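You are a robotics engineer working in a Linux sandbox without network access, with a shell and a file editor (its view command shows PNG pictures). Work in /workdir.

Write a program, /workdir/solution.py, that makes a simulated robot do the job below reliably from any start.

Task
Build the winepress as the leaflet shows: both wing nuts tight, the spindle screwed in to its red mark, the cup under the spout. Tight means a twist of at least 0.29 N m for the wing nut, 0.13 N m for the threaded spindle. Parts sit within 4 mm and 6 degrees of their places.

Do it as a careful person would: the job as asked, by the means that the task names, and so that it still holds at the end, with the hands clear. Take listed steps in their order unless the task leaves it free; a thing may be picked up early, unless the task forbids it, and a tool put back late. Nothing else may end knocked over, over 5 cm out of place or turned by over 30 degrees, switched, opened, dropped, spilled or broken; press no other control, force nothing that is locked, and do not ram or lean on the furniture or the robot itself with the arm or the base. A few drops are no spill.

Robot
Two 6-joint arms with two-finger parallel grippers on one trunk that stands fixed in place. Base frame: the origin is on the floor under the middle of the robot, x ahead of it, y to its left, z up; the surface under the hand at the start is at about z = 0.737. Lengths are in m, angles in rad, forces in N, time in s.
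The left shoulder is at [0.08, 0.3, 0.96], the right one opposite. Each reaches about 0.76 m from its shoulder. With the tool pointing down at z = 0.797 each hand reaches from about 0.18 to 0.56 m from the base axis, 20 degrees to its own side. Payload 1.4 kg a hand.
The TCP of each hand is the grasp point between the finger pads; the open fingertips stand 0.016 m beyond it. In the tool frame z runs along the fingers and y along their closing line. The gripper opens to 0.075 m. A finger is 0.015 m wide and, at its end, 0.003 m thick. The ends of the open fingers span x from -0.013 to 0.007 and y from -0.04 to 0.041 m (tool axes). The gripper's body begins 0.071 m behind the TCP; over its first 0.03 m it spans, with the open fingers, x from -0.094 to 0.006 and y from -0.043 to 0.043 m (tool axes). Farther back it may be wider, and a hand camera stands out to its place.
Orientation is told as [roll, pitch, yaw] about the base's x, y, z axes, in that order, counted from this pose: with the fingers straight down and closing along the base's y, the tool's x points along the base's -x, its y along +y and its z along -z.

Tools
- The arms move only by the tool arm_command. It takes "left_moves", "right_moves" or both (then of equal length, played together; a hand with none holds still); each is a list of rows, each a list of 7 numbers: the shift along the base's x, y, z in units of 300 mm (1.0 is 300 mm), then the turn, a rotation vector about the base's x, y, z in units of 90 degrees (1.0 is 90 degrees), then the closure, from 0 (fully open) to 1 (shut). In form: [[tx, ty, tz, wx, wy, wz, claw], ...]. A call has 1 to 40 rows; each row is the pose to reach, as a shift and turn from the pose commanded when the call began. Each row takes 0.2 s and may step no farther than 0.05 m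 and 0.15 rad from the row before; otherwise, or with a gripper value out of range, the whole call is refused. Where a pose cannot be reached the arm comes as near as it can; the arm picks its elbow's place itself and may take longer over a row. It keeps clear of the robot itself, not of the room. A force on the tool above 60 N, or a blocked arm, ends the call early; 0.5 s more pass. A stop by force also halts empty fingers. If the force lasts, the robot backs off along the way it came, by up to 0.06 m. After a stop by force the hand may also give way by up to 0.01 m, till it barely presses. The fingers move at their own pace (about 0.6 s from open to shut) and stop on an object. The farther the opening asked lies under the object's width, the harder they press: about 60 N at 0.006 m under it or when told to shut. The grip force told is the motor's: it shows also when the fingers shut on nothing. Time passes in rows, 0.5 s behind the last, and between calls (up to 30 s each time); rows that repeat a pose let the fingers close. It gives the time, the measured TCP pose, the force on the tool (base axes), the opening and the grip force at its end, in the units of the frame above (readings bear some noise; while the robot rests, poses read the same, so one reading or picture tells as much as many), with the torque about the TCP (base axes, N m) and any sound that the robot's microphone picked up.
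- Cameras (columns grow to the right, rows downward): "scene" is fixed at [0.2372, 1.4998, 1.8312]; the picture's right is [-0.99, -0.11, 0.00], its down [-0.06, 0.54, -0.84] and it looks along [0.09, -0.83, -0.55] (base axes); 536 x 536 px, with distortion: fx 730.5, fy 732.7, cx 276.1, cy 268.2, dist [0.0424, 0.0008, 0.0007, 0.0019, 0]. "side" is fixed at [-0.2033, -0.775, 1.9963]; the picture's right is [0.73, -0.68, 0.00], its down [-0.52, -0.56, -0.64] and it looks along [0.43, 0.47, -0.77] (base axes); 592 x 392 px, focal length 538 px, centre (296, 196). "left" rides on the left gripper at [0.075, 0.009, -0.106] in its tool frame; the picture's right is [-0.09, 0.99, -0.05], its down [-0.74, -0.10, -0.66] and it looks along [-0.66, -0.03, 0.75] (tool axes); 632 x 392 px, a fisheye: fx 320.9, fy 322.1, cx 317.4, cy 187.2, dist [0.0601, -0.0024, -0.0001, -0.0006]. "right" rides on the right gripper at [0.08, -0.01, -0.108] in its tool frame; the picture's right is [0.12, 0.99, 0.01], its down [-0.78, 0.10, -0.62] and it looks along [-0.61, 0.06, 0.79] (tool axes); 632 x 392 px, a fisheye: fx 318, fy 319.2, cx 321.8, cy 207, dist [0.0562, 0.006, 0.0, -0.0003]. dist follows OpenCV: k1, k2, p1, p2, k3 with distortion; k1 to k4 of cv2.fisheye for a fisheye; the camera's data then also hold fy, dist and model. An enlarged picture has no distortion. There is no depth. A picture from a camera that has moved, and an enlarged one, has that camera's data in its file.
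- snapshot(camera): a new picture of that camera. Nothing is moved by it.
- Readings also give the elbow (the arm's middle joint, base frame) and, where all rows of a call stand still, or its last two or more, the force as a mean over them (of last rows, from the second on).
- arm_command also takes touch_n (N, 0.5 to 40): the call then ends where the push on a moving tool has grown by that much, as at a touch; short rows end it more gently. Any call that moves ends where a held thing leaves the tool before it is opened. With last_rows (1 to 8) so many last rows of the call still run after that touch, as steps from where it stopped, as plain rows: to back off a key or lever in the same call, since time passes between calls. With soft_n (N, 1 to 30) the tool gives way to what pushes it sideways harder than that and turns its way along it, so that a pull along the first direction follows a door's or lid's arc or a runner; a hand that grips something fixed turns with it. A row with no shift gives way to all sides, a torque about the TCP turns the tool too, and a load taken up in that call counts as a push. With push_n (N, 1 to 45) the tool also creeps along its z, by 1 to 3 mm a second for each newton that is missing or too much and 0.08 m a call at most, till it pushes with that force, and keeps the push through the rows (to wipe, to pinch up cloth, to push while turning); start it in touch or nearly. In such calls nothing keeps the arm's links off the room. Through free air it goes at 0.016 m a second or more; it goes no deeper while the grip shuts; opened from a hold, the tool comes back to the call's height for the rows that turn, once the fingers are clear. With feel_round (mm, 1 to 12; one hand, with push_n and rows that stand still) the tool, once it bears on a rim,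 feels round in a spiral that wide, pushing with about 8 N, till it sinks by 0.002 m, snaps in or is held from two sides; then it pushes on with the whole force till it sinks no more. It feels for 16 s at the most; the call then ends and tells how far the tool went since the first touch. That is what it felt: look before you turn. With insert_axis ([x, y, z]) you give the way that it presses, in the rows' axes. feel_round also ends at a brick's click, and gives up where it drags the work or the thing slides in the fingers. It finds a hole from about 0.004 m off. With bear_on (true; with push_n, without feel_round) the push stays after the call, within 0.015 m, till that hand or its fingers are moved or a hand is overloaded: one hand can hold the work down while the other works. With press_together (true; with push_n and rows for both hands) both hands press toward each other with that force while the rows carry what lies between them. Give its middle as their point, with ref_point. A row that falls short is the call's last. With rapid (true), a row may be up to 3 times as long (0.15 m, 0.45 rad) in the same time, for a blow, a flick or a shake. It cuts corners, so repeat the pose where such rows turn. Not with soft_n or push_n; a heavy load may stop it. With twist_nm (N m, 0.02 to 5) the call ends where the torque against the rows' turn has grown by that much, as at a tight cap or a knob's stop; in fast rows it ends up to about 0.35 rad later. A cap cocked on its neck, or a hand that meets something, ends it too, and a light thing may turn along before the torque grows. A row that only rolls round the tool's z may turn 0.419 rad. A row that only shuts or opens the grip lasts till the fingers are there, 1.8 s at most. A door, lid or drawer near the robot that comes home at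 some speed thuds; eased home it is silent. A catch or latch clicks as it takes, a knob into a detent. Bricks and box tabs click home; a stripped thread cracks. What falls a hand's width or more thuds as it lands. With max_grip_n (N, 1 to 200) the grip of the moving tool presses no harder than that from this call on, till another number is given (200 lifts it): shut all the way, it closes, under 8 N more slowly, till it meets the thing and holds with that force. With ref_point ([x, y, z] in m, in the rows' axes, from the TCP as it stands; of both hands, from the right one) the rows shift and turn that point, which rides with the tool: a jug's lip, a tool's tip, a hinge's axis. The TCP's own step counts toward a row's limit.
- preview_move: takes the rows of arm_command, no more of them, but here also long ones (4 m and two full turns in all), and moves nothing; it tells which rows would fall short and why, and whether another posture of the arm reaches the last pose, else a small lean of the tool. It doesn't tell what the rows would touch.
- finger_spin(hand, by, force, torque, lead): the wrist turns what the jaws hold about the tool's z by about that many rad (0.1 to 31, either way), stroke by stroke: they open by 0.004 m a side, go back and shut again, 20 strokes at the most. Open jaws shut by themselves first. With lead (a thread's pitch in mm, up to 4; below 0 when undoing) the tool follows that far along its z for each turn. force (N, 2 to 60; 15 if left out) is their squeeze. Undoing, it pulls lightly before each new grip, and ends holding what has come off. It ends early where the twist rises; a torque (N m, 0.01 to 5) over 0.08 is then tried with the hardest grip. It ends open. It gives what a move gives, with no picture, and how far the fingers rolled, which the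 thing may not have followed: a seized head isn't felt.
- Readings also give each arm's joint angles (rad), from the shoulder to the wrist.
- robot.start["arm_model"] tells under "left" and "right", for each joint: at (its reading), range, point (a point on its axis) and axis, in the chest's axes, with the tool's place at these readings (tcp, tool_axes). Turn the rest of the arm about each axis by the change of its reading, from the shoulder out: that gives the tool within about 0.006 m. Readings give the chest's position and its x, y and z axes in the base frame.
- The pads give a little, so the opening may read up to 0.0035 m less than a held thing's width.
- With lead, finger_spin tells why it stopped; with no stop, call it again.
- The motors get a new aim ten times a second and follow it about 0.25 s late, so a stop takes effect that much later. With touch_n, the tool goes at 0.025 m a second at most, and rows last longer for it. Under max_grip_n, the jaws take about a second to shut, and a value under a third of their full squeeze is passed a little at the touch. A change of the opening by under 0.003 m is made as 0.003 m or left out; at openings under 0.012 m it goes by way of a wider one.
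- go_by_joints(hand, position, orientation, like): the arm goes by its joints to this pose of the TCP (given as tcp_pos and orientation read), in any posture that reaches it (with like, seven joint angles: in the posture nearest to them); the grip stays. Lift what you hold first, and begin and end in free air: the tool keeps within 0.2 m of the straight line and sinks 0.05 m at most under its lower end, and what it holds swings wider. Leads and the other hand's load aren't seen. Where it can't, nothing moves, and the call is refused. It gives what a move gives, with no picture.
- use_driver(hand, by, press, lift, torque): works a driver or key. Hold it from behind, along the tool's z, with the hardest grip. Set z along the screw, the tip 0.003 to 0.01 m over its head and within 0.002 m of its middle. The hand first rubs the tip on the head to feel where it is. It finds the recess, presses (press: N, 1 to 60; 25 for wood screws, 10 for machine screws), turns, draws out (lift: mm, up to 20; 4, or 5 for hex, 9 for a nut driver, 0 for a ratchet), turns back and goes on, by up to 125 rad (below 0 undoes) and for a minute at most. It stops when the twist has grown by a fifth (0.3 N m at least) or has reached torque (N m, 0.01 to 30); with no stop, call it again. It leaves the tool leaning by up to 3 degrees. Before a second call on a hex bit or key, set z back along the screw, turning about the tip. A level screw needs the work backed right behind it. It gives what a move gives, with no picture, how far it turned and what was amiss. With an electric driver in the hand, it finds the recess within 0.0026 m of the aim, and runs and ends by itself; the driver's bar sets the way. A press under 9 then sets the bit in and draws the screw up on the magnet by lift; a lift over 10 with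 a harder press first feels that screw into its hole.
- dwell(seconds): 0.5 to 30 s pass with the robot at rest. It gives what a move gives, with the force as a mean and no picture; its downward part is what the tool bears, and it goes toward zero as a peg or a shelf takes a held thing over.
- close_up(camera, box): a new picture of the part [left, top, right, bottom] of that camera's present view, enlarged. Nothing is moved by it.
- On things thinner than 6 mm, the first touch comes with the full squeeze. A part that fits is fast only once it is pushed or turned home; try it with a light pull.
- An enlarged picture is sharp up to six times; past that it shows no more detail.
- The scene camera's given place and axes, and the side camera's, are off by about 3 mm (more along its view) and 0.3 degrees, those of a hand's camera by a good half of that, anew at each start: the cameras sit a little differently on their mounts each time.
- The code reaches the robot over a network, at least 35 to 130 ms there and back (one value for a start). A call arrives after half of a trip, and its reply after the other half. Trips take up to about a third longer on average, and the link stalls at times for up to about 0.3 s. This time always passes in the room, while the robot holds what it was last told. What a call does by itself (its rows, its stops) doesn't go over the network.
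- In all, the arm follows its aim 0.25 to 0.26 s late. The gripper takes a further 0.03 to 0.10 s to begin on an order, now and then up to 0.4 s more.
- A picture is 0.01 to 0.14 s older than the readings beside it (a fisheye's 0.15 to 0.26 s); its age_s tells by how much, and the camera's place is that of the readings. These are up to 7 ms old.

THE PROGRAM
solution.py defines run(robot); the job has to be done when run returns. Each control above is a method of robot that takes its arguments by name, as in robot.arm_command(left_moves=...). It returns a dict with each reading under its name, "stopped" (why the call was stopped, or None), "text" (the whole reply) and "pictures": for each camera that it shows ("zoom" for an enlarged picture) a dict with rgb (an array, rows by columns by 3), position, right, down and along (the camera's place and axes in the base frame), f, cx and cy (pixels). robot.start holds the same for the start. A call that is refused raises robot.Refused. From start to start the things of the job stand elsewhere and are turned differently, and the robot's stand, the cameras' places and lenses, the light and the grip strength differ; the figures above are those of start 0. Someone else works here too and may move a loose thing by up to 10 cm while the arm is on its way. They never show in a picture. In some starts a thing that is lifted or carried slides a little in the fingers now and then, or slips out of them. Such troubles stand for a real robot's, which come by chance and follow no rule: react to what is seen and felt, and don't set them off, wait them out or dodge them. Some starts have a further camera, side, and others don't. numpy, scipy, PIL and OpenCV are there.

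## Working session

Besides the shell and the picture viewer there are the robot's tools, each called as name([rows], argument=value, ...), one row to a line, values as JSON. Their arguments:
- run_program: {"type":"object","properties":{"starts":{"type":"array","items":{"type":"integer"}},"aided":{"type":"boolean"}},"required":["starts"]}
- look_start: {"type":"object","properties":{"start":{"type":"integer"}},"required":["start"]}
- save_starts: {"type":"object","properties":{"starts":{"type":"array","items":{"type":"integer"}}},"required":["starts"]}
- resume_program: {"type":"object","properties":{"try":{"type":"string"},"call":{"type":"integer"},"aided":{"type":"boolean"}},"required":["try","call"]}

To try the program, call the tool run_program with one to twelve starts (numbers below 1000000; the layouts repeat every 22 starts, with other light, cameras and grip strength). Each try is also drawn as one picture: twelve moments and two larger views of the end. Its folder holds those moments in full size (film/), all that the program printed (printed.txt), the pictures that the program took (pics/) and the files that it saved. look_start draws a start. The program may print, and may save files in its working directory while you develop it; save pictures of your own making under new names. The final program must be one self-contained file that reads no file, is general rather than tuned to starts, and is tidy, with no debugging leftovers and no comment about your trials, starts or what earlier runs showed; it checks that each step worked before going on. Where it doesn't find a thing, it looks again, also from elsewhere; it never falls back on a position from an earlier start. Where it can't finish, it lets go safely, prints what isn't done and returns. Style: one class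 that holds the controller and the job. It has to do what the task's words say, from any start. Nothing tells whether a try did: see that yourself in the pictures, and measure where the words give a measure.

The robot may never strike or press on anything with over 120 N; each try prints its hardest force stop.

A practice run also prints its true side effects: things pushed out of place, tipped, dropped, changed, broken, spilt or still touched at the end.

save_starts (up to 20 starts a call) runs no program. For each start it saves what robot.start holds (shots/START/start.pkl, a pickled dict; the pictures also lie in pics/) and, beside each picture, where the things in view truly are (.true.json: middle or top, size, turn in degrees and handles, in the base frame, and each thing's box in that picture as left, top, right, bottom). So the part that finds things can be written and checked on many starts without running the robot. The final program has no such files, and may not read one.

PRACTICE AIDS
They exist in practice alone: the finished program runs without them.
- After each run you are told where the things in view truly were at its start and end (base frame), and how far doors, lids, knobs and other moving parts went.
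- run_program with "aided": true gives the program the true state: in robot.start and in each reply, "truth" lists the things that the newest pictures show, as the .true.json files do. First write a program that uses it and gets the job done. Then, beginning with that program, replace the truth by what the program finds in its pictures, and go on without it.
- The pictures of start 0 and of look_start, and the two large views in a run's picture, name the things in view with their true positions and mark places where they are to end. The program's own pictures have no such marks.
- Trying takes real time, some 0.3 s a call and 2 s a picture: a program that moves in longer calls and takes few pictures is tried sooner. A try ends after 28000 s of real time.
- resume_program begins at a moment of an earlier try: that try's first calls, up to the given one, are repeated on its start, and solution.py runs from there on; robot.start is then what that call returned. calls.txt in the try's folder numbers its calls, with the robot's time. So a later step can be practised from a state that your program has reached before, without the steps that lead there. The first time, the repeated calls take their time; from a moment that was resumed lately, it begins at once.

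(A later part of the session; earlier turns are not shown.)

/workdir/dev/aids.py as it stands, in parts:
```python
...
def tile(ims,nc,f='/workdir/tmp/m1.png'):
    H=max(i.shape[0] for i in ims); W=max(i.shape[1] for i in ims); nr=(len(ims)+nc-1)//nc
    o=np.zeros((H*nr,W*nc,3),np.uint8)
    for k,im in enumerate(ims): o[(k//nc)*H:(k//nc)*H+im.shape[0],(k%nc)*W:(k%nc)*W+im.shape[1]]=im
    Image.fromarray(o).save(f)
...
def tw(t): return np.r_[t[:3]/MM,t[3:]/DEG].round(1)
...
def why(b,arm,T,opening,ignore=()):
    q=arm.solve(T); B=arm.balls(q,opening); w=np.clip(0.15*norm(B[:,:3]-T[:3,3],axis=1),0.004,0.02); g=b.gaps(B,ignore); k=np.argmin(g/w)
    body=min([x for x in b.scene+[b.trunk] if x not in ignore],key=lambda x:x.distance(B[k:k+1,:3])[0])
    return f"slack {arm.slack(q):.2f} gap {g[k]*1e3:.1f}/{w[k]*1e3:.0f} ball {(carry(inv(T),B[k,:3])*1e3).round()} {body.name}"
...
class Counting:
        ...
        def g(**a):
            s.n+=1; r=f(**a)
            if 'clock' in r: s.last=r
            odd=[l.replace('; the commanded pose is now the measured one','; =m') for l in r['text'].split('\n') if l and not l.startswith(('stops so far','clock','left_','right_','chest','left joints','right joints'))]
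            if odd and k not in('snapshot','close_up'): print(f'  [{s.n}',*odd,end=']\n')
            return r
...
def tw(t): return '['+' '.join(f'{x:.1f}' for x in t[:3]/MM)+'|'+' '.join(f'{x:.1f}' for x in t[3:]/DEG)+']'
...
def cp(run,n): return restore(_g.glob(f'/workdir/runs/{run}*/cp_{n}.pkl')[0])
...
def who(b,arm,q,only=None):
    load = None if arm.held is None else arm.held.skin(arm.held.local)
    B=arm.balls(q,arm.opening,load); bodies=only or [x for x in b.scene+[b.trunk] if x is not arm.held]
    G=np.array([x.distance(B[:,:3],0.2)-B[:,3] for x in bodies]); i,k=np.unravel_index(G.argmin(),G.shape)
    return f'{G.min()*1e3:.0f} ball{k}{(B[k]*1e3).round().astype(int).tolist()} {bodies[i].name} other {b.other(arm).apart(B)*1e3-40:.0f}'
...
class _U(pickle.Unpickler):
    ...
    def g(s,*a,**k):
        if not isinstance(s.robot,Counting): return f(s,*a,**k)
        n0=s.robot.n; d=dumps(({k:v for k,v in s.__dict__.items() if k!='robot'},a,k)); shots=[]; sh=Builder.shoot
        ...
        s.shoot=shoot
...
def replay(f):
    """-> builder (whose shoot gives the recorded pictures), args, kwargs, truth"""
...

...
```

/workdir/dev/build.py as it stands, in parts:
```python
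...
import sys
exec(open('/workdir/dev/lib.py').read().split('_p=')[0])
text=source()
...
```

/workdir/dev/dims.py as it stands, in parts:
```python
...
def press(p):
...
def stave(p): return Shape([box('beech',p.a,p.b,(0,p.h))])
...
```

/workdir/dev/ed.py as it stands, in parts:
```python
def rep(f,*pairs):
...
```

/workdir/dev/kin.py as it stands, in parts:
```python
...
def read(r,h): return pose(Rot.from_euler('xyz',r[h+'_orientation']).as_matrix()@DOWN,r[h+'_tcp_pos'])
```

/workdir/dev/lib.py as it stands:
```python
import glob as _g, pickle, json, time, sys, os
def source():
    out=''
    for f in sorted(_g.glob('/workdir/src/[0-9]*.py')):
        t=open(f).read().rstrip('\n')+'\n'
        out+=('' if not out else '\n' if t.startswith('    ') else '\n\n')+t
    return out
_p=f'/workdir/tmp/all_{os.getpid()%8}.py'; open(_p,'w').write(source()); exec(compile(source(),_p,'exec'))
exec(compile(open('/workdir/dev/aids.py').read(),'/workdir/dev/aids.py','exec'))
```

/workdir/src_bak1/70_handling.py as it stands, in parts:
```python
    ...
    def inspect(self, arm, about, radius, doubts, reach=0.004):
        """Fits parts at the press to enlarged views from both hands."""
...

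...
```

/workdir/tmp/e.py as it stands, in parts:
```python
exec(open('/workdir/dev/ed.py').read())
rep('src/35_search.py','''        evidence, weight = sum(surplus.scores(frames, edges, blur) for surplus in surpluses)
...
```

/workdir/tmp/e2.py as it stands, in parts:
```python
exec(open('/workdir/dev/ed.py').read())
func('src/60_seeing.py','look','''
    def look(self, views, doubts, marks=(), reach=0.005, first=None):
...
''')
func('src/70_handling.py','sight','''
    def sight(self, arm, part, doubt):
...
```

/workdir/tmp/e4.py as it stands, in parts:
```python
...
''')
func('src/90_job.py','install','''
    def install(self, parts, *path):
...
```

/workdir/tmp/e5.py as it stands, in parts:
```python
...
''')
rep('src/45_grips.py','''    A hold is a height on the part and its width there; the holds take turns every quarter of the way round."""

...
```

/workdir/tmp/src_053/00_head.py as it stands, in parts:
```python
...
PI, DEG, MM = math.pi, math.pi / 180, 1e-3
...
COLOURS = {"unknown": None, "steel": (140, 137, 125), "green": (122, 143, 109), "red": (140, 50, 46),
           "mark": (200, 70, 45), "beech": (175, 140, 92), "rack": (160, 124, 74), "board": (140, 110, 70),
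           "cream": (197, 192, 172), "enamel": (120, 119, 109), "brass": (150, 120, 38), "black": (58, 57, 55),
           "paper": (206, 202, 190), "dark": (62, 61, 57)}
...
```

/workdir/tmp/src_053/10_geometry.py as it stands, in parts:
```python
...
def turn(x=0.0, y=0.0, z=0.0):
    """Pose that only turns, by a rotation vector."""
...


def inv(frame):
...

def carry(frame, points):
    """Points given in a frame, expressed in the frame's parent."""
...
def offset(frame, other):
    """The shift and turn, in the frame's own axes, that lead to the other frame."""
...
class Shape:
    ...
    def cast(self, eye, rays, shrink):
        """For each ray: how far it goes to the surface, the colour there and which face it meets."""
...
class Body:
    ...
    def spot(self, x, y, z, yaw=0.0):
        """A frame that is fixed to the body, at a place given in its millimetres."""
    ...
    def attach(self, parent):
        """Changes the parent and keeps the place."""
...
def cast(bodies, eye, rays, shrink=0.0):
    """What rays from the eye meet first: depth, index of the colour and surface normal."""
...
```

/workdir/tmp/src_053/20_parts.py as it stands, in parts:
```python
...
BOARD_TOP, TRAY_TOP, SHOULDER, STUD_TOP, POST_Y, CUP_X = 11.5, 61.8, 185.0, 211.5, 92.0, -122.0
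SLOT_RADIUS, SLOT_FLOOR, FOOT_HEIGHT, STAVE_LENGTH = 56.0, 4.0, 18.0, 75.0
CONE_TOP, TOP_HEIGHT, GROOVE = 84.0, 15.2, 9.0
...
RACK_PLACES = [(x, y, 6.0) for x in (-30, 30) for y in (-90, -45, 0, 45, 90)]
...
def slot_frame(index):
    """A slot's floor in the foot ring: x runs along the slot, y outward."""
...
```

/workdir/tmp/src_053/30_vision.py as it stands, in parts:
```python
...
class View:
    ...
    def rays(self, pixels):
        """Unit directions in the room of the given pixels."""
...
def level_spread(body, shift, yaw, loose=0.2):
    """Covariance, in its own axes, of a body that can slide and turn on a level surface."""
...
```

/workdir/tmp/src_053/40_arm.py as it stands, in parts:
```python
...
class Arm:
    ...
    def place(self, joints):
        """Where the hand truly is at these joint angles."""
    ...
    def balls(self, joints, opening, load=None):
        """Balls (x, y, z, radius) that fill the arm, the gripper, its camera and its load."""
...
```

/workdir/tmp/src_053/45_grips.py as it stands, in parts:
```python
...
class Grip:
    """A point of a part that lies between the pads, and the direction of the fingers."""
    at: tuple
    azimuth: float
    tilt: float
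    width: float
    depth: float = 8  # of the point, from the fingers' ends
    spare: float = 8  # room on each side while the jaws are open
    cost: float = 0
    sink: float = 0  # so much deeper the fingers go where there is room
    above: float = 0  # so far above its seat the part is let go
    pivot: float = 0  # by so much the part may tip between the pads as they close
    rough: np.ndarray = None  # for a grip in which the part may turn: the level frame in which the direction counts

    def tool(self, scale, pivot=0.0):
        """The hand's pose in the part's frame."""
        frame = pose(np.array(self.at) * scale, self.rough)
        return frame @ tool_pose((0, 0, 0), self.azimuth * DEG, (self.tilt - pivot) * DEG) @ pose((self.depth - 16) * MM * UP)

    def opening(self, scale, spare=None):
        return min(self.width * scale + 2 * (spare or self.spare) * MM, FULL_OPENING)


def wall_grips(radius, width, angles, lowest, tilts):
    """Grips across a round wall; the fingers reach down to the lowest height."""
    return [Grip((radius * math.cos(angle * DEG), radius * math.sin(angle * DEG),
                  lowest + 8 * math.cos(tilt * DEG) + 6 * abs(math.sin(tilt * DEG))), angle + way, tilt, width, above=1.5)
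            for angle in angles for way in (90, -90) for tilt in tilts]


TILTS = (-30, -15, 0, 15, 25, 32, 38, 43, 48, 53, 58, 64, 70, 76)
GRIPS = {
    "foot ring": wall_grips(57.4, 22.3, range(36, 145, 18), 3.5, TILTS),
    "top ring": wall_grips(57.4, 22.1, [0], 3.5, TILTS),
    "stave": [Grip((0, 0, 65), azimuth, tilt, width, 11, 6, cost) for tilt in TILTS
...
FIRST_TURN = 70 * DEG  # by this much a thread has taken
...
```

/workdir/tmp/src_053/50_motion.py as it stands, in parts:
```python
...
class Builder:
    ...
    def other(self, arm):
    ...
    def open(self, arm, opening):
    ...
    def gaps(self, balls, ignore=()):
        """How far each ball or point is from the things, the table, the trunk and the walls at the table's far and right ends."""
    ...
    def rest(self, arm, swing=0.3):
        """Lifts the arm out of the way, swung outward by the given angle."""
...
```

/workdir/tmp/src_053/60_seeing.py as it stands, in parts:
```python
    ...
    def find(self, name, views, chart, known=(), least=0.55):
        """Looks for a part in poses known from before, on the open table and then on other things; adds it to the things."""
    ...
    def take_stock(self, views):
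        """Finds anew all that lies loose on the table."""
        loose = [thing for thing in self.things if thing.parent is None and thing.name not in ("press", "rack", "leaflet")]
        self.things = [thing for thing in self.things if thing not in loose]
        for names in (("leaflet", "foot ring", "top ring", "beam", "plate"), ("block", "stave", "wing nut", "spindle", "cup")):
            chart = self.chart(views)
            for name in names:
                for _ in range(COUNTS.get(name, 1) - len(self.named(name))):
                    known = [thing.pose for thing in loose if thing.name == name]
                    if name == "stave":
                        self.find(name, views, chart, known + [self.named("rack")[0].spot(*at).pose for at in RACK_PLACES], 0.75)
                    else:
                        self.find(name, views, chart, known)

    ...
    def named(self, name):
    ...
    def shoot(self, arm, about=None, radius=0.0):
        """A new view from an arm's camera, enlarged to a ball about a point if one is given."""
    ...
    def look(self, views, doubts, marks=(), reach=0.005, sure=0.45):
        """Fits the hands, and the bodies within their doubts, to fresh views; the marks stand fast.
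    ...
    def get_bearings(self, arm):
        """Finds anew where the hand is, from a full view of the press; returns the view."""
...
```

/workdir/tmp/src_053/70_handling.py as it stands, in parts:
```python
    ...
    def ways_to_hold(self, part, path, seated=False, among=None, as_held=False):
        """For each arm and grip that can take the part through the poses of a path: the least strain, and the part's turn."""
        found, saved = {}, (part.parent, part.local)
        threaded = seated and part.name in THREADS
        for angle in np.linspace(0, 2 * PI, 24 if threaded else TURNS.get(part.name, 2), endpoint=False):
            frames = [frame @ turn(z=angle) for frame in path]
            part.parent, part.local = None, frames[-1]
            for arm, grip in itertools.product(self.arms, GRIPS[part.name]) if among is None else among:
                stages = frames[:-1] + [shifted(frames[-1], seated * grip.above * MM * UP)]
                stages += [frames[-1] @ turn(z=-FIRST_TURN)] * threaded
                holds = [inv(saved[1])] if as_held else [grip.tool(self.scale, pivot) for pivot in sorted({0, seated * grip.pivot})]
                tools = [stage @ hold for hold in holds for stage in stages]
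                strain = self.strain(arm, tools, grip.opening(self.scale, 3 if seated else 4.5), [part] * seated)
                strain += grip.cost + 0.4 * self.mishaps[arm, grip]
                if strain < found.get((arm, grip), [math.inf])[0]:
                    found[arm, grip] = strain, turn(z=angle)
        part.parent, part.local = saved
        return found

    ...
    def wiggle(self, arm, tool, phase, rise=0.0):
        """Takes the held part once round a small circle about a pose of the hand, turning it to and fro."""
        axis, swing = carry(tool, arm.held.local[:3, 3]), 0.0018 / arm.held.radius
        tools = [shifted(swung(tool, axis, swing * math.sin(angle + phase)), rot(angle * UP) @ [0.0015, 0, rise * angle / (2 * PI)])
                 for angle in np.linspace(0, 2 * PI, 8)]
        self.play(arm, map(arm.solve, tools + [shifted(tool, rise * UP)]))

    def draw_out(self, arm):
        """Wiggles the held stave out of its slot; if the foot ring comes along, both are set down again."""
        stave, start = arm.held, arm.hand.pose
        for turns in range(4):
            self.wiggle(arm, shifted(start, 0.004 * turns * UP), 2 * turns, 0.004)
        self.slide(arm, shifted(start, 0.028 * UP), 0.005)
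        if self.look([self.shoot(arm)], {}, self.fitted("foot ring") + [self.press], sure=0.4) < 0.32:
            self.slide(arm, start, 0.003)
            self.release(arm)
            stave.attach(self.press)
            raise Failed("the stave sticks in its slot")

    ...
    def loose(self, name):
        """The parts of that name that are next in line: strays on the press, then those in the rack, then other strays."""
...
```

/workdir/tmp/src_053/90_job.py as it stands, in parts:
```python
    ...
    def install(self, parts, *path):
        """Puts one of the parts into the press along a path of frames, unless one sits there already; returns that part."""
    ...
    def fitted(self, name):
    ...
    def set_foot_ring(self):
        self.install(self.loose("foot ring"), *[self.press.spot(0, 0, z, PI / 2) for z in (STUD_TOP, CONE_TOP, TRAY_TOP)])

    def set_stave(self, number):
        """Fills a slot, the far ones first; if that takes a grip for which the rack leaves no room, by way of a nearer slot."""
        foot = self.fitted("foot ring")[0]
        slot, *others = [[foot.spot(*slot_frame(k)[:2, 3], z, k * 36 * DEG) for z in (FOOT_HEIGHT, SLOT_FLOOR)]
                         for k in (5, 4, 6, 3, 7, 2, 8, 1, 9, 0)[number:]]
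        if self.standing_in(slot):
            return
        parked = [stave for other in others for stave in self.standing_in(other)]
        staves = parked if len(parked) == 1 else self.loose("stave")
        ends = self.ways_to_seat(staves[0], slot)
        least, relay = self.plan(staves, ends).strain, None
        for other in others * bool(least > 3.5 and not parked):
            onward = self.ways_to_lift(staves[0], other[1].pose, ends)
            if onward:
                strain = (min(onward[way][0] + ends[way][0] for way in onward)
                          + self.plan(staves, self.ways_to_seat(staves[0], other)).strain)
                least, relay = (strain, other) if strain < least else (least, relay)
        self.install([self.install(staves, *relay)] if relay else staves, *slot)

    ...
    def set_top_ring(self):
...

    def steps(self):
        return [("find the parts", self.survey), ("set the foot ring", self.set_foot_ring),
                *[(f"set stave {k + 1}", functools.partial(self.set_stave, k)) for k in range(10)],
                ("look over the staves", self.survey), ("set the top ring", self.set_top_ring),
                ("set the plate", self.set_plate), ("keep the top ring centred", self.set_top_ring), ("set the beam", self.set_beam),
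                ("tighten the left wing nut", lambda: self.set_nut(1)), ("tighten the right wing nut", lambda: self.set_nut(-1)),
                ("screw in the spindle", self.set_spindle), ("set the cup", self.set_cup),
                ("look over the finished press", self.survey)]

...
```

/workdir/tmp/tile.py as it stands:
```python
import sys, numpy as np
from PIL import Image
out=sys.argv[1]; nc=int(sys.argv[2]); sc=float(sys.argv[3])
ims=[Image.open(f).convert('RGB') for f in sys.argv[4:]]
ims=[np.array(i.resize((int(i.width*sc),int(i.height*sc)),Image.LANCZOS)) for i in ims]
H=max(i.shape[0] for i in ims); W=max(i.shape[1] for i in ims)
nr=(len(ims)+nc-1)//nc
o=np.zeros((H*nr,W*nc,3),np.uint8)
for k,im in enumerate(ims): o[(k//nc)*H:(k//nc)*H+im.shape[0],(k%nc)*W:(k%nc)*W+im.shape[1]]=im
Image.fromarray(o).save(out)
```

View /workdir/tmp/a.png

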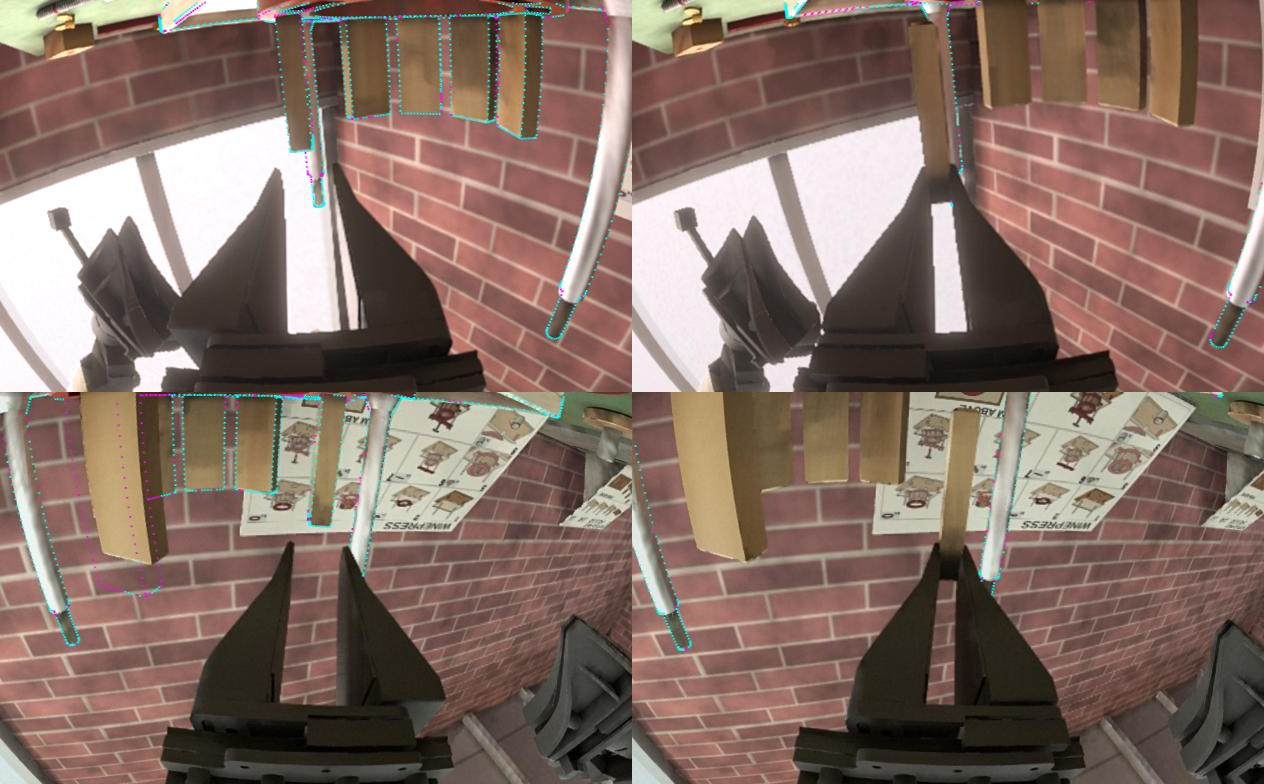

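```bash
cd /workdir; grep -n "def spot" -A4 src/10_geometry.py; grep -n "def turn" -A3 src/10_geometry.py; sed -n 1,12p src/20_parts.py; grep -n "fork" -i src/20_parts.py; cat > tmp/e1.py <<'EOF'
exec(open('/workdir/dev/ed.py').read())
rep('src/70_handling.py',
'''        stave, start = arm.held, arm.hand.pose
''','''        stave, foot, start = arm.held, self.fitted("foot ring")[0], arm.hand.pose
''',
'''        if self.look([self.shoot(arm)], {}, self.fitted("foot ring") + [self.press], sure=0.4) < 0.32:
''','''        if self.inspect(arm, {foot: level_spread(foot, 0.5, 0.3, 0.05)}) < 0.3:
''',
'''            stave.attach(self.press)
''','''            stave.parent, stave.local = self.press, inv(self.press.pose) @ arm.lay
''',
'''arm.held.local[:3, 3]), 0.0018 / arm.held.radius
''','''arm.held.local[:3, 3]), min(0.0018 / arm.held.radius, 0.05)
''',
'''            stages += [frames[-1] @ turn(z=-FIRST_TURN)] * threaded
''','''            stages += [frames[-1] @ turn(z=swing) for swing in (0.08, -FIRST_TURN)] * threaded
''')
rep('src/45_grips.py',
'def wall_grips(radius, width, angles, lowest, tilts):','def wall_grips(radius, width, angles, lowest, pivot):',
'''angle + way, tilt, width, above=1.5)
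            for angle in angles for way in (90, -90) for tilt in tilts]''','''angle + way, tilt, width,
                 above=1.5, pivot=pivot) for angle in angles for way in (90, -90) for tilt in TILTS]''',
'range(36, 145, 18), 3.5, TILTS)','range(36, 145, 18), 3.5, 4)','[0], 3.5, TILTS)','[0], 3.5, 0)',
'# by so much the part may tip between the pads as they close','# by so much the part may tip between the pads')
rep('src/90_job.py',
'''        self.install(self.loose("foot ring"), *[self.press.spot(0, 0, z, PI / 2) for z in (STUD_TOP, CONE_TOP, TRAY_TOP)])
''','''        path = [self.press.spot(0, 0, z, PI / 2) for z in (STUD_TOP, CONE_TOP, TRAY_TOP)]
        path[0].local = path[0].local @ turn(x=-5 * DEG)  # with its far side raised, it is easier to reach over the studs
        self.install(self.loose("foot ring"), *path)

    def slots(self):
        """The mouth and the floor of each slot of the foot ring, the far ones first."""
        return [[foot.spot(*slot_frame(k)[:2, 3], z, k * 36 * DEG) for z in (FOOT_HEIGHT, SLOT_FLOOR)]
                for foot in self.fitted("foot ring") for k in (5, 4, 6, 3, 7, 2, 8, 1, 9, 0)]
''',
'''"""Fills a slot, the far ones first; if that takes a grip for which the rack leaves no room, by way of a nearer slot."""
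        foot = self.fitted("foot ring")[0]
        slot, *others = [[foot.spot(*slot_frame(k)[:2, 3], z, k * 36 * DEG) for z in (FOOT_HEIGHT, SLOT_FLOOR)]
                         for k in (5, 4, 6, 3, 7, 2, 8, 1, 9, 0)[number:]]
''','''"""Fills a slot; if that takes a grip for which the rack leaves no room, by way of a nearer slot."""
        slot, *others = self.slots()[number:]
''',
'''    def steps(self):''','''    def mind_top_ring(self):
        """Sees from above whether the top ring has been nudged aside since it was set, and if so sets it right."""
        top = self.fitted("top ring")[0]
        for arm in self.arms:
            self.rest(arm, -0.2)
            self.get_bearings(arm)
        self.inspect(self.arms[0], {top: level_spread(top, 3, 0.3, 0.5)}, 0.008)
        self.set_top_ring()

    def steps(self):''',
'''("set the cup", self.set_cup),
                ("look''','''("set the cup", self.set_cup),
                ("keep the top ring centred", self.mind_top_ring), ("look''')
rep('src/60_seeing.py',
'''                        self.find(name, views, chart, known + [self.named("rack")[0].spot(*at).pose for at in RACK_PLACES], 0.75)
''','''                        places = [self.named("rack")[0].spot(*at) for at in RACK_PLACES] + [floor for _, floor in self.slots()]
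                        self.find(name, views, chart, known + [place.pose for place in places], 0.75)
''')
EOF
python3 tmp/e1.py; bash dev/fl.sh 053_start78 9 | cut -c1-170
```

```text
224:    def spot(self, x, y, z, yaw=0.0):
225-        """A frame that is fixed to the body, at a place given in its millimetres."""
226-        return Body("spot", None, pose(np.array([x, y, z]) * self.scale) @ turn(z=yaw), self)
227-
228-    def attach(self, parent):
26:def turn(x=0.0, y=0.0, z=0.0):
27-    """Pose that only turns, by a rotation vector."""
28-    return pose(axes=rot([x, y, z]))
29-
# ---------------------------------------------------------------- the kit (in millimetres, at its nominal size)

BOARD_TOP, TRAY_TOP, SHOULDER, STUD_TOP, POST_Y, CUP_X = 11.5, 61.8, 185.0, 211.5, 92.0, -122.0
SLOT_RADIUS, SLOT_FLOOR, FOOT_HEIGHT, STAVE_LENGTH = 56.0, 4.0, 18.0, 75.0
CONE_TOP, TOP_HEIGHT, GROOVE = 84.0, 15.2, 9.0
STAVE_TOP = TRAY_TOP + SLOT_FLOOR + STAVE_LENGTH
BEAM_HEIGHT, BUSH_TOP, RED_MARK, HANDLE_Z = 13.7, 23.8, 25.0, 94.0
BENCH = np.array([[-270, -645], [455, 645]])  # the most that the table top reaches out from the press that is screwed to it
RACK_PLACES = [(x, y, 6.0) for x in (-30, 30) for y in (-90, -45, 0, 45, 90)]
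TOP_RIM, NO_RIMS = {"rims": (False, True)}, {"rims": (False, False)}


line up [5.9 5.9 -7.6|1.9 -1.9 -0.2]
  look259 l[-0.2 -0.4 0.1|0.1 -0.0 0.1] foot[0.1 0.0 -0.0|-0.0 0.0 0.0] 59/58
line up [6.0 6.3 -7.7|1.9 -1.7 -0.0]
  look265 l[-0.2 0.7 -0.2|-0.2 -0.0 0.0] foot[0.1 0.0 -0.1|0.0 -0.0 0.0] 60/58
line up [6.4 6.9 -7.6|1.8 -1.7 0.2]
  look271 l[0.0 0.4 -0.0|-0.1 -0.0 0.0] foot[-0.1 -0.1 0.2|-0.1 0.0 -0.0] 58/57
line up [7.0 7.3 -7.7|2.0 -1.7 0.1]
  look277 l[-0.3 -0.3 0.2|0.1 -0.1 0.1] foot[-0.0 -0.0 0.0|0.0 -0.0 -0.0] 59/58
line up [6.9 6.9 -7.9|2.0 -1.8 0.3]
Trying to set the foot ring: the foot ring does not go into its place.
--
## set the top ring real 1729: call 989 t=1298.6
plan plate 1.3 left 0 25 1.5; -;
  look992 l[-1.2 -1.0 -0.7|0.3 -0.3 -0.2] plat[-0.4 -0.2 -0.0|0.0 -0.1 -0.0] 70/71
  look994 l[-0.4 -0.1 -0.2|0.1 -0.1 -0.2] plat[0.4 -0.2 0.0|-0.0 -0.1 0.0] 70/71
closed 24.3 25.2 [0.0 -0.4 -0.8|0.1 -0.1 -0.2]
  look999 l[0.0 0.0 0.0|0.0 0.0 0.0] plat[0.9 0.2 0.9|0.1 0.7 -0.0] 65/65
in hand [-1.9 -0.0 -1.1|0.0 0.5 -0.2]
  [1001 heard: thud stopped in row 6 (left hand): the held thing left the tool; =m]
travel: the plate slipped out of the fingers
Trying to set the plate: the plate slipped out of the fingers.
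--
  look1213 l[-3.0 -1.0 -0.7|0.3 -0.3 -0.4] wing[0.0 -0.0 0.2|-0.0 -0.0 -0.6] 63/66
stroke 5.2 15.6 -89 4 8
  look1222 l[-3.7 -0.8 -0.6|0.2 -0.4 -0.3] wing[0.0 0.0 -0.1|-0.0 0.0 -1.5] 57/62
stroke 4.8 39.6 -89 8 7
  look1231 l[-2.7 -0.0 -0.3|-0.1 -0.4 -0.3] wing[-0.0 0.0 -0.5|0.0 -0.0 -0.2] 61/66
stroke 4.1 15.9 -89 5 5
  look1240 l[-2.8 -0.8 -0.3|0.2 -0.4 -0.1] wing[-0.0 -0.0 0.6|0.0 -0.0 -1.5] 58/64
stroke 4.3 39.6 -88 9 8
  [1246 left hand out of reach, approached as far as the arm can: row 1 (row 1: the arm can't take that pose from this posture; short by 0.0 m and 0.052 rad)]
Trying to tighten the left wing nut: the left arm was stopped on its way.
--
```

```bash
cd /workdir && grep -v "^   leg\|^  look" runs/053_start78/log.txt | sed -n 3,24p | cut -c1-150; echo ...; grep -v "^  look" runs/053_start78/log.txt | awk '/FAIL: call 284/,/## set the foot/' | grep -v leg | cut -c1-100; cat > tmp/a.py <<'EOF'
exec(open('/workdir/dev/lib.py').read())
import re
N=lambda f:int(re.findall(r'\d+',f)[-1])
for f in sorted(_g.glob('runs/053_start78/rec/inspect*.pkl'),key=N)[:12]:
    b,a,k,t=replay(f); a=a[0]; print(N(f),a.joints,(a.aim-a.joints),(a.droop*1e3).round(),a.force,who(b,a,a.joints)[:60])
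print(a.errors[6:12])
b=cp('053_start78',1246); a=b.arms[0]; print(a.joints,a.aim,a.errors[6:12],a.limits.T)
b,a,k,t=replay('runs/053_start78/rec/inspect1240.pkl'); a=a[0]; print(a.joints)
EOF
python3 tmp/a.py | sed 's/  */ /g'; grep "sweep\|^  \[" runs/053_start78/log.txt | cut -c1-220
```

```text
plan foot ring 1.1 left 216 38 1.5; -;
closed 21.9 21.8 [0.5 -0.0 -0.5|0.0 -0.0 0.2]
in hand [-0.0 -0.1 -0.5|-0.1 0.2 0.1]
line up [1.6 -4.8 -6.3|-0.7 -0.2 0.5]
line up [1.0 -0.7 0.8|-0.2 -0.1 0.4]
seek [-0.6 0.9 -6.7|0.1 -0.1 -0.3] [-0.4  0.  -2.8]
line up [2.3 0.8 -4.7|-0.1 -0.0 0.3]
line up [-1.5 -0.9 3.3|-0.3 0.4 -0.3]
line up [-0.2 0.5 -0.0|0.2 0.2 0.0]
seek [-0.5 -0.1 -5.5|0.1 -0.1 -0.2] [ 0.  -0.6 -2.7]
line up [1.3 0.3 -5.3|0.2 -0.0 0.4]
line up [4.4 3.7 -4.8|-0.1 0.3 0.0]
line up [4.5 4.9 -5.3|0.2 0.6 0.2]
line up [5.0 5.9 -5.5|0.4 0.2 0.1]
line up [5.1 6.7 -5.7|0.5 0.5 -0.0]
line up [4.1 5.4 -5.1|0.1 0.2 -0.1]
line up [4.7 5.2 -6.2|1.1 -1.0 -0.2]
line up [5.2 5.5 -5.5|0.9 -0.7 -0.0]
line up [5.2 5.1 -5.3|0.4 -0.6 0.1]
line up [4.7 4.8 -5.1|-0.4 0.3 -0.0]
line up [5.2 5.4 -8.4|2.3 -1.8 0.0]
line up [6.1 5.3 -7.4|1.8 -1.4 0.3]
...
## FAIL: call 284 t=294.9
66 foot ring 1.43 1.0 [0.526, 0.188, 0.751]; top ring 1.59 0 [0.653, -0.172, 0.75]; beam 1.53 0 [0.4
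closed 22.8 21.8 [1.2 0.8 -0.4|-0.2 0.1 -0.3]
in hand [0.7 -0.4 0.1|0.7 0.2 1.1]
line up [-0.3 -1.3 -9.3|0.0 0.4 -0.1]
line up [1.7 -0.8 0.6|-0.2 -0.0 0.2]
line up [0.9 -0.5 2.1|-0.3 0.2 0.3]
seek [0.0 0.1 -7.7|0.1 -0.0 0.0] [ 1.5 -1.3 -2.5]
line up [0.6 1.8 -6.3|-0.3 -0.5 -0.7]
line up [-2.1 -1.5 3.7|-0.5 0.1 0.1]
line up [-0.9 0.2 -0.2|-0.2 -0.0 -0.3]
seek [0.3 -0.5 -5.6|0.0 -0.1 0.3] [-0.4  0.2 -1.7]
line up [-0.2 -0.2 -1.1|-0.2 0.1 -0.2]
seat [-0.2 0.1 0.9|0.3 -0.1 0.0]
seat [0.6 -0.5 -0.3|0.2 -0.0 0.3]
## set the foot ring real 605: call 366 t=428.7
41 [-0.81 0.44 1.36 0.63 0.06 0.05] [ 0. 0. -0.01 -0. -0. 0. ] [ -1. -0. 26. 3. 7. -14.] [ 0.5 0. -1.7] 11 ball223[459, 45, 961, 0] press other 95
45 [-0.81 0.44 1.39 0.6 0.05 0.06] [ 0. -0. 0. -0. -0. -0.] [ -0. -4. 31. 4. 10. -13.] [-1.7 2.3 -4. ] 7 ball111[451, -115, 952, 0] press other 94
49 [-0.81 0.56 1.69 0.18 0.05 0.05] [ 0. -0.01 0.01 -0.01 -0. -0. ] [ -0. -4. 31. 4. 10. -13.] [-1.1 0.1 -2.8] 4 ball112[452, -116, 845, 0] press other 103
55 [-0.81 0.56 1.72 0.15 0.04 0.05] [ 0. -0. -0. 0. 0. -0.] [ -2. 4. 21. 8. 10. -16.] [ 1.6 -1.7 -4.1] 5 ball225[456, 45, 826, 0] press other 104
58 [-0.82 0.56 1.72 0.15 0.04 0.06] [ 0. -0. 0. 0. 0. -0.] [ -2. 5. 23. 6. 10. -16.] [ 1.3 -2.6 -4. ] 5 ball112[452, -115, 839, 0] press other 103
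62 [-0.82 0.59 1.74 0.09 0.05 0.06] [ 0. 0. 0.01 -0.01 -0. -0. ] [ -2. 5. 23. 6. 10. -16.] [-0.6 1.7 3.2] 2 ball111[451, -115, 810, 0] press other 105
68 [-0.81 0.6 1.75 0.05 0.05 0.05] [-0. 0. -0. 0.02 0. -0. ] [ -2. -4. 10. -14. 12. -13.] [-3.3 2.4 6.7] -2 ball111[456, -117, 811, 0] press other 106
74 [-0.81 0.59 1.8 -0.01 0.05 0.05] [ 0. 0. -0. 0.03 0. -0. ] [ -1. -10. 9. -80. 14. -12.] [ 1.9 -1.5 12.9] -2 ball111[456, -118, 811, 0] press other 108
80 [-0.81 0.57 1.85 -0.08 0.05 0.05] [ 0. -0. 0. 0.03 0. -0. ] [ -1. -11. 0. -80. 13. -5.] [ 0.3 -0.8 13.9] -3 ball231[446, 58, 808, 0] press other 109
86 [-0.81 0.56 1.89 -0.15 0.06 0.05] [ 0. -0. 0. 0.04 0. -0. ] [ -1. -8. -0. -80. 4. 6.] [ 3.7 -1.6 10.5] -4 ball231[447, 57, 809, 0] press other 111
92 [-0.81 0.55 1.94 -0.22 0.06 0.04] [ 0. -0. 0. 0.03 0. -0. ] [ 0. -8. 4. -80. -10. 1.] [0.7 2.7 9.8] -3 ball231[446, 58, 809, 0] press other 115
99 [-0.81 0.54 1.98 -0.29 0.06 0.03] [ 0. 0. -0. 0.03 0. 0.01] [ 2. -6. -1. -80. -10. 6.] [ 3.2 -0.3 8.9] -2 ball111[457, -119, 813, 0] press other 117
[ 0.01 0. -0.01 0.05 0.02 0.03]
[-0.25 0.3 1.89 0.18 1.05 0.74] [-0.25 0.3 1.89 0.18 1.05 0.74] [ 0. -0. -0.01 0.05 0.01 0.03] [[-1.9 -1.54 0.36 -1.54 -1.35 -2.06]
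 [ 1.9 2.06 3.05 1.54 1.35 2.06]]
[-0.84 0.15 2.13 -0.21 -0.86 -0.45]
  [1001 heard: thud stopped in row 6 (left hand): the held thing left the tool; =m]
sweep left 70 -85 21
  [1246 left hand out of reach, approached as far as the arm can: row 1 (row 1: the arm can't take that pose from this posture; short by 0.0 m and 0.052 rad)]
71 66 61 67 59 65 66 53 67 64 63 64 69 64 62 32 block 1.63 0 [0.295, -0.453, 0.76]; wing nut 1.46 0 [0.245, -0.393, 0.75]; spindle 1.18 0.0 [0.361, -0.493, 0.751]; cup 1.37 0 [0.275, -0.168, 0.763]; sweep left 70 -85 21
sweep right 70 -29 77
sweep right 82 -19 87
```

```bash
cd /workdir && python3 tmp/tile.py tmp/a.png 1 0.9 runs/053_start78/look62.jpg runs/053_start78/look74.jpg; grep "look62\|look58\|look68" runs/053_start78/log.txt | head -3; sed -n 40,75p src/20_parts.py
```

```text
  look58 l[0.2 0.9 0.1|-0.1 0.0 0.0] foot[0.1 0.1 0.0|0.0 -0.0 0.0] 51/57
  look62 l[-0.9 0.0 -0.5|0.0 -0.1 0.0] foot[-0.2 -0.2 0.0|-0.1 -0.0 -0.1] 51/57
  look68 l[-1.7 -0.7 -0.3|0.1 -0.3 0.0] foot[0.3 0.2 0.2|1.1 -1.5 0.0] 52/57
def foot_shape():
    solids = [rod("red", 68.6, (0, FOOT_HEIGHT))]
    for end in (1, -1):
        solids += [box("red", (end * 64, end * 100.7), (side * 11.1, side * 16.8), (0, 11.7)) for side in (1, -1)]
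        solids.append(box("red", (end * 64, end * 81), 11.1, (0, 11.7)))
    slots = [box("red", 13.3, 5.3, (0, FOOT_HEIGHT - SLOT_FLOOR), slot_frame(k), **TOP_RIM) for k in range(10)]
    return Shape(solids, [rod("red", 46.3, (0, FOOT_HEIGHT))] + slots)


def nut_shape():
    wing = [(6.5, 4), (14.2, 6), (20.8, 14), (20.8, 18.8), (18, 22), (13, 21.5), (6.5, 12)]
    wings = [Solid("brass", wing, wing, -2, 2, turn(z=angle) @ turn(x=PI / 2)) for angle in (0, PI)]
    return Shape([rod("brass", (8.8, 7), (0, 12.5))] + wings, [rod("brass", 4.1, (0, 12.5))])


def spindle_shape():
    return Shape([rod("steel", 5.85, (0, RED_MARK), rims=(True, False)), rod("mark", 6, (RED_MARK, 29.8)),
                  rod("steel", 5.85, (29.8, 85), **NO_RIMS), rod("steel", 10, (85, 101.3)),
                  rod("black", 5.8, (-28.2, 28.2), pose((0, 0, HANDLE_Z)) @ turn(y=PI / 2))])


SHAPES = {
    "press": press_shape(), "foot ring": foot_shape(), "wing nut": nut_shape(), "spindle": spindle_shape(),
    "stave": Shape([box("beech", 13, 5, (0.4, STAVE_LENGTH - 0.4))]),
    "rack": Shape([box("rack", 55, 112, (0, 20))],
                  [box("rack", 14, 6, (0, 14), pose(place), **TOP_RIM) for place in RACK_PLACES]),
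    "full rack": Shape([box("rack", 55, 112, (0, 20))]
                       + [box("beech", 13, 5, (0, STAVE_LENGTH), pose(place), **TOP_RIM) for place in RACK_PLACES]),
    "top ring": Shape([rod("red", 68.5, (0, 15.2))], [rod("red", 46.4, (0, 15.2))]),
    "plate": Shape([rod("beech", 43.9, (0, 15.5)), rod("steel", 12.9, (15.5, 58))]),
    "beam": Shape([box("red", 107.9, 13.9, (0, 13.6)), rod("brass", 13.3, (13.6, 23.8))],
                  [rod("red", 7.6, (0, 23.8))] + [rod("red", 4.4, (0, 13.6), pose((x, 0, 0))) for x in (POST_Y, -POST_Y)]),
    "cup": Shape([rod("enamel", (23.9, 26), (0, 41.6))], [rod("enamel", 23.8, (3, 41.6), **TOP_RIM)]),
    "block": Shape([box("rack", 28, 28, (0, 36))]),
    "leaflet": Shape([Solid("paper", *[[(0, 0), (215, 0), (160, 278)]] * 2, -223, 223, turn(x=PI / 2))]),
    "table": Shape([box("green", (-260, 400), 640, (-30, 0))]),
```

View /workdir/tmp/a.png

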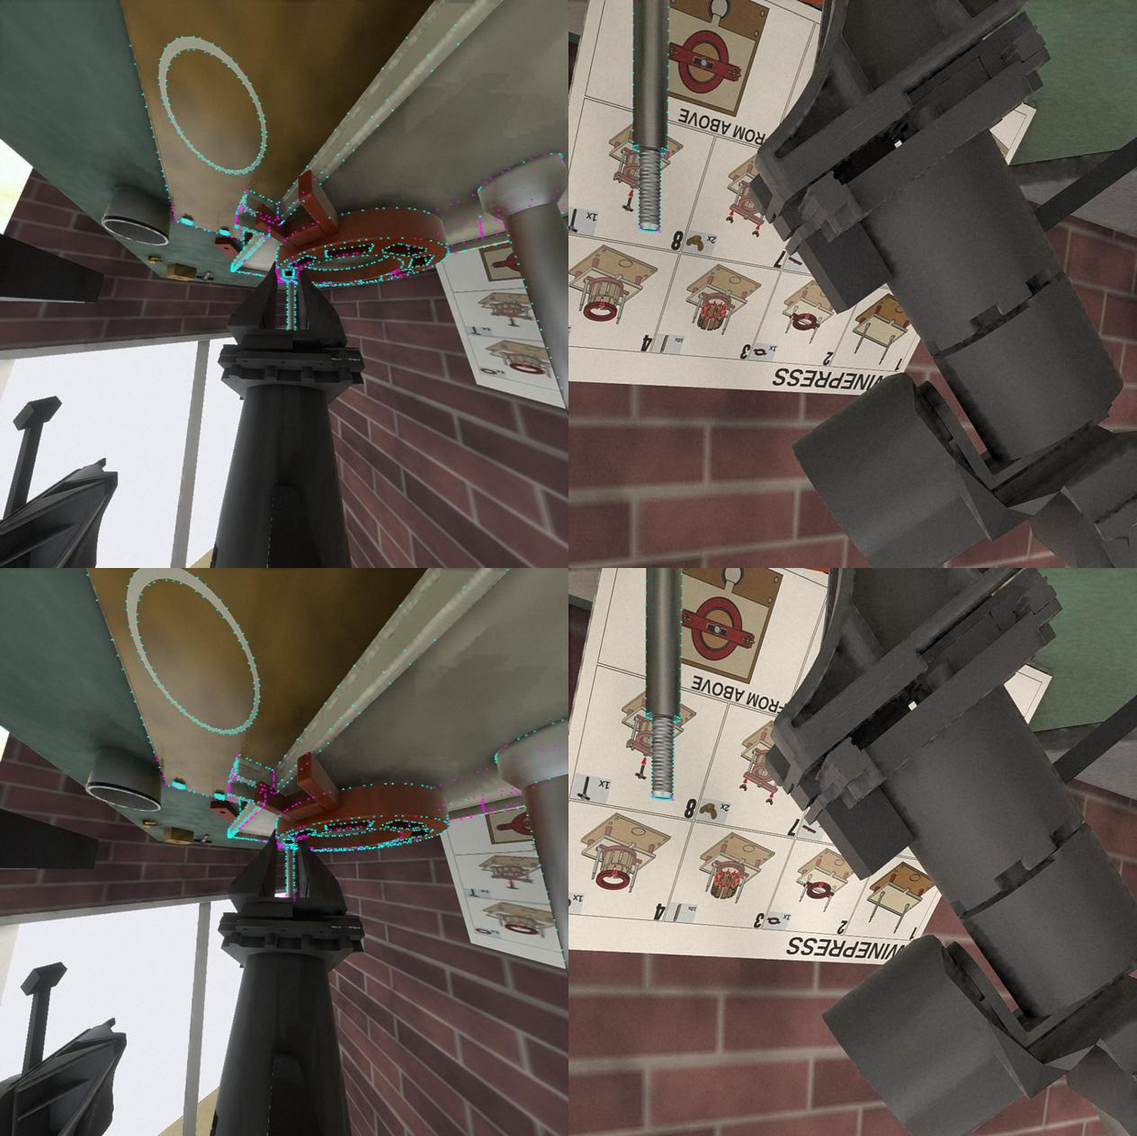

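```bash
cd /workdir && cat > tmp/a.py <<'EOF'
exec(open('/workdir/dev/lib.py').read())
ims=[]
for n in (62,74):
    b,a,k,t=replay(f'runs/053_start78/rec/inspect{n}.pkl'); a=a[0]
    print(why(b,a,a.hand.pose,a.opening,[a.held]), tw(offset(b.press.pose,a.held.pose)))
    B=a.balls(a.joints,a.opening); g=b.gaps(B,[a.held]); print([(int(j),round(g[j]*1e3)) for j in np.argsort(g)[:8]], round(g[104]*1e3), carry(inv(b.press.pose),B[104,:3])*1e3)
    V=[b.shoot(e) for e in (a,b.other(a))]; print([v.picture['f'] for v in V])
    if n==62: ims+=[v.picture['rgb'] for v in V]
tile(ims,2,'tmp/b.png')
EOF
python3 tmp/a.py; sed -n 13,36p src/20_parts.py
```

```text
slack 1.08 gap 32.9/20 ball [-105.    6. -166.] press [-0.3 -0.7 68.0|0.1 -0.0 89.8]
[(7, 11), (6, 11), (5, 13), (4, 13), (15, 14), (14, 14), (3, 15), (2, 15)] 39 [-125.07   84.34  124.23]
[147.3, 930.0]
slack 1.09 gap 29.4/20 ball [  85.    5. -114.] press [4.0 -3.6 67.3|-1.6 -0.2 89.9]
[(7, 10), (6, 10), (5, 12), (4, 12), (15, 13), (14, 13), (3, 14), (2, 14)] 29 [-123.11   83.1   114.85]
[147.3, 935.6]
def press_shape():
    """Board, tray and posts. The origin is on the table, under the middle of the tray; the spout points to -x."""
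    solids = [box("board", (-159.5, 93.8), 134.3, (0, BOARD_TOP)),
              rod("board", 26.3, (0, BOARD_TOP + 0.2), pose((CUP_X, 0, 0)), **TOP_RIM),
              rod("cream", 29.2, (0, BOARD_TOP + 0.1), pose((CUP_X, 0, 0)), **TOP_RIM),
              box("cream", 85, 125, (58, TRAY_TOP), rims=(True, False)),
              box("cream", (81.5, 85), 125, (TRAY_TOP, 70), **TOP_RIM),
              box("cream", (-105.8, -85), 11.2, (58, TRAY_TOP))]
    for side in (1, -1):
        post = pose((0, side * POST_Y, 0))
        solids += [box("cream", 85, (side * 121.5, side * 125), (TRAY_TOP, 70), **TOP_RIM),
                   box("cream", (-85, -81.5), (side * 11.2, side * 125), (TRAY_TOP, 70), **TOP_RIM),
                   box("cream", (-105.8, -81.5), (side * 7.8, side * 11.2), (TRAY_TOP, 70), **TOP_RIM),
                   rod("steel", 10, (TRAY_TOP, 74), post, rims=(True, False)),
                   rod("steel", (10, 6), (74, 84), post, **NO_RIMS),
                   rod("steel", 6, (84, SHOULDER), post, **TOP_RIM),
                   rod("steel", 3.9, (SHOULDER, STUD_TOP), post, **TOP_RIM)]
        solids += [rod("red", (11.5, 8), (BOARD_TOP, 58), pose((x, side * 105, 0))) for x in (65, -65)]
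        solids += [rod("steel", 5.3, (BOARD_TOP, 15.3), pose((x, side * 120, 0)), **TOP_RIM) for x in (-145.2, -100.2)]
    return Shape(solids)


def slot_frame(index):
    """A slot's floor in the foot ring: x runs along the slot, y outward."""
```

View /workdir/tmp/b.png

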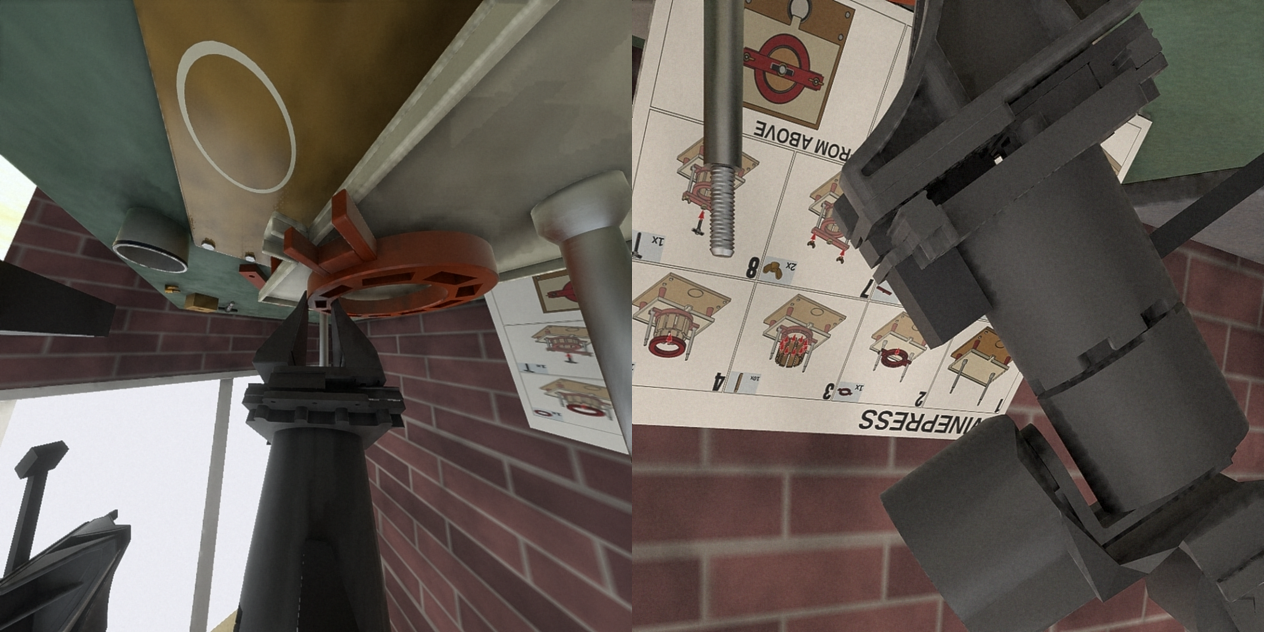

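```bash
cd /workdir; cat > tmp/a.py <<'EOF'
exec(open('/workdir/dev/lib.py').read())
ims=[]; C=np.array([x or (255,255,255) for x in COLOURS.values()],np.uint8)
for n in (45,62):
    b,a,k,t=replay(f'runs/053_start78/rec/inspect{n}.pkl'); a=a[0]
    for e in (a,b.other(a)):
        v=b.shoot(e); P=np.stack(np.mgrid[:v.size[1]//2,:v.size[0]//2][::-1],-1)*2+.5
        d,c,nn=cast(b.scene+[x.hand for x in b.arms],v.eye,v.rays(P.reshape(-1,2)))
        ims+=[cv2.resize(v.picture['rgb'],None,fx=.5,fy=.5,interpolation=cv2.INTER_AREA),(C[c]*(0.7+0.3*nn[:,2:3])).astype(np.uint8).reshape(*P.shape[:2],3)]
        print(n,e.name,v.picture['f'],v.size,v.picture['file'])
    print(tw(offset(b.press.pose,a.held.pose)))
tile(ims,4,'tmp/c.png')
EOF
python3 tmp/a.py
```

```text
45 left 147.3 [632 632] /workdir/runs/053_start78/rec/p44.png
45 right 844.0 [632 632] /workdir/runs/053_start78/rec/p45.png
[-0.3 -0.7 209.5|0.1 0.1 89.7]
62 left 147.3 [632 632] /workdir/runs/053_start78/rec/p61.png
62 right 930.0 [632 632] /workdir/runs/053_start78/rec/p62.png
[-0.3 -0.7 68.0|0.1 -0.0 89.8]
```

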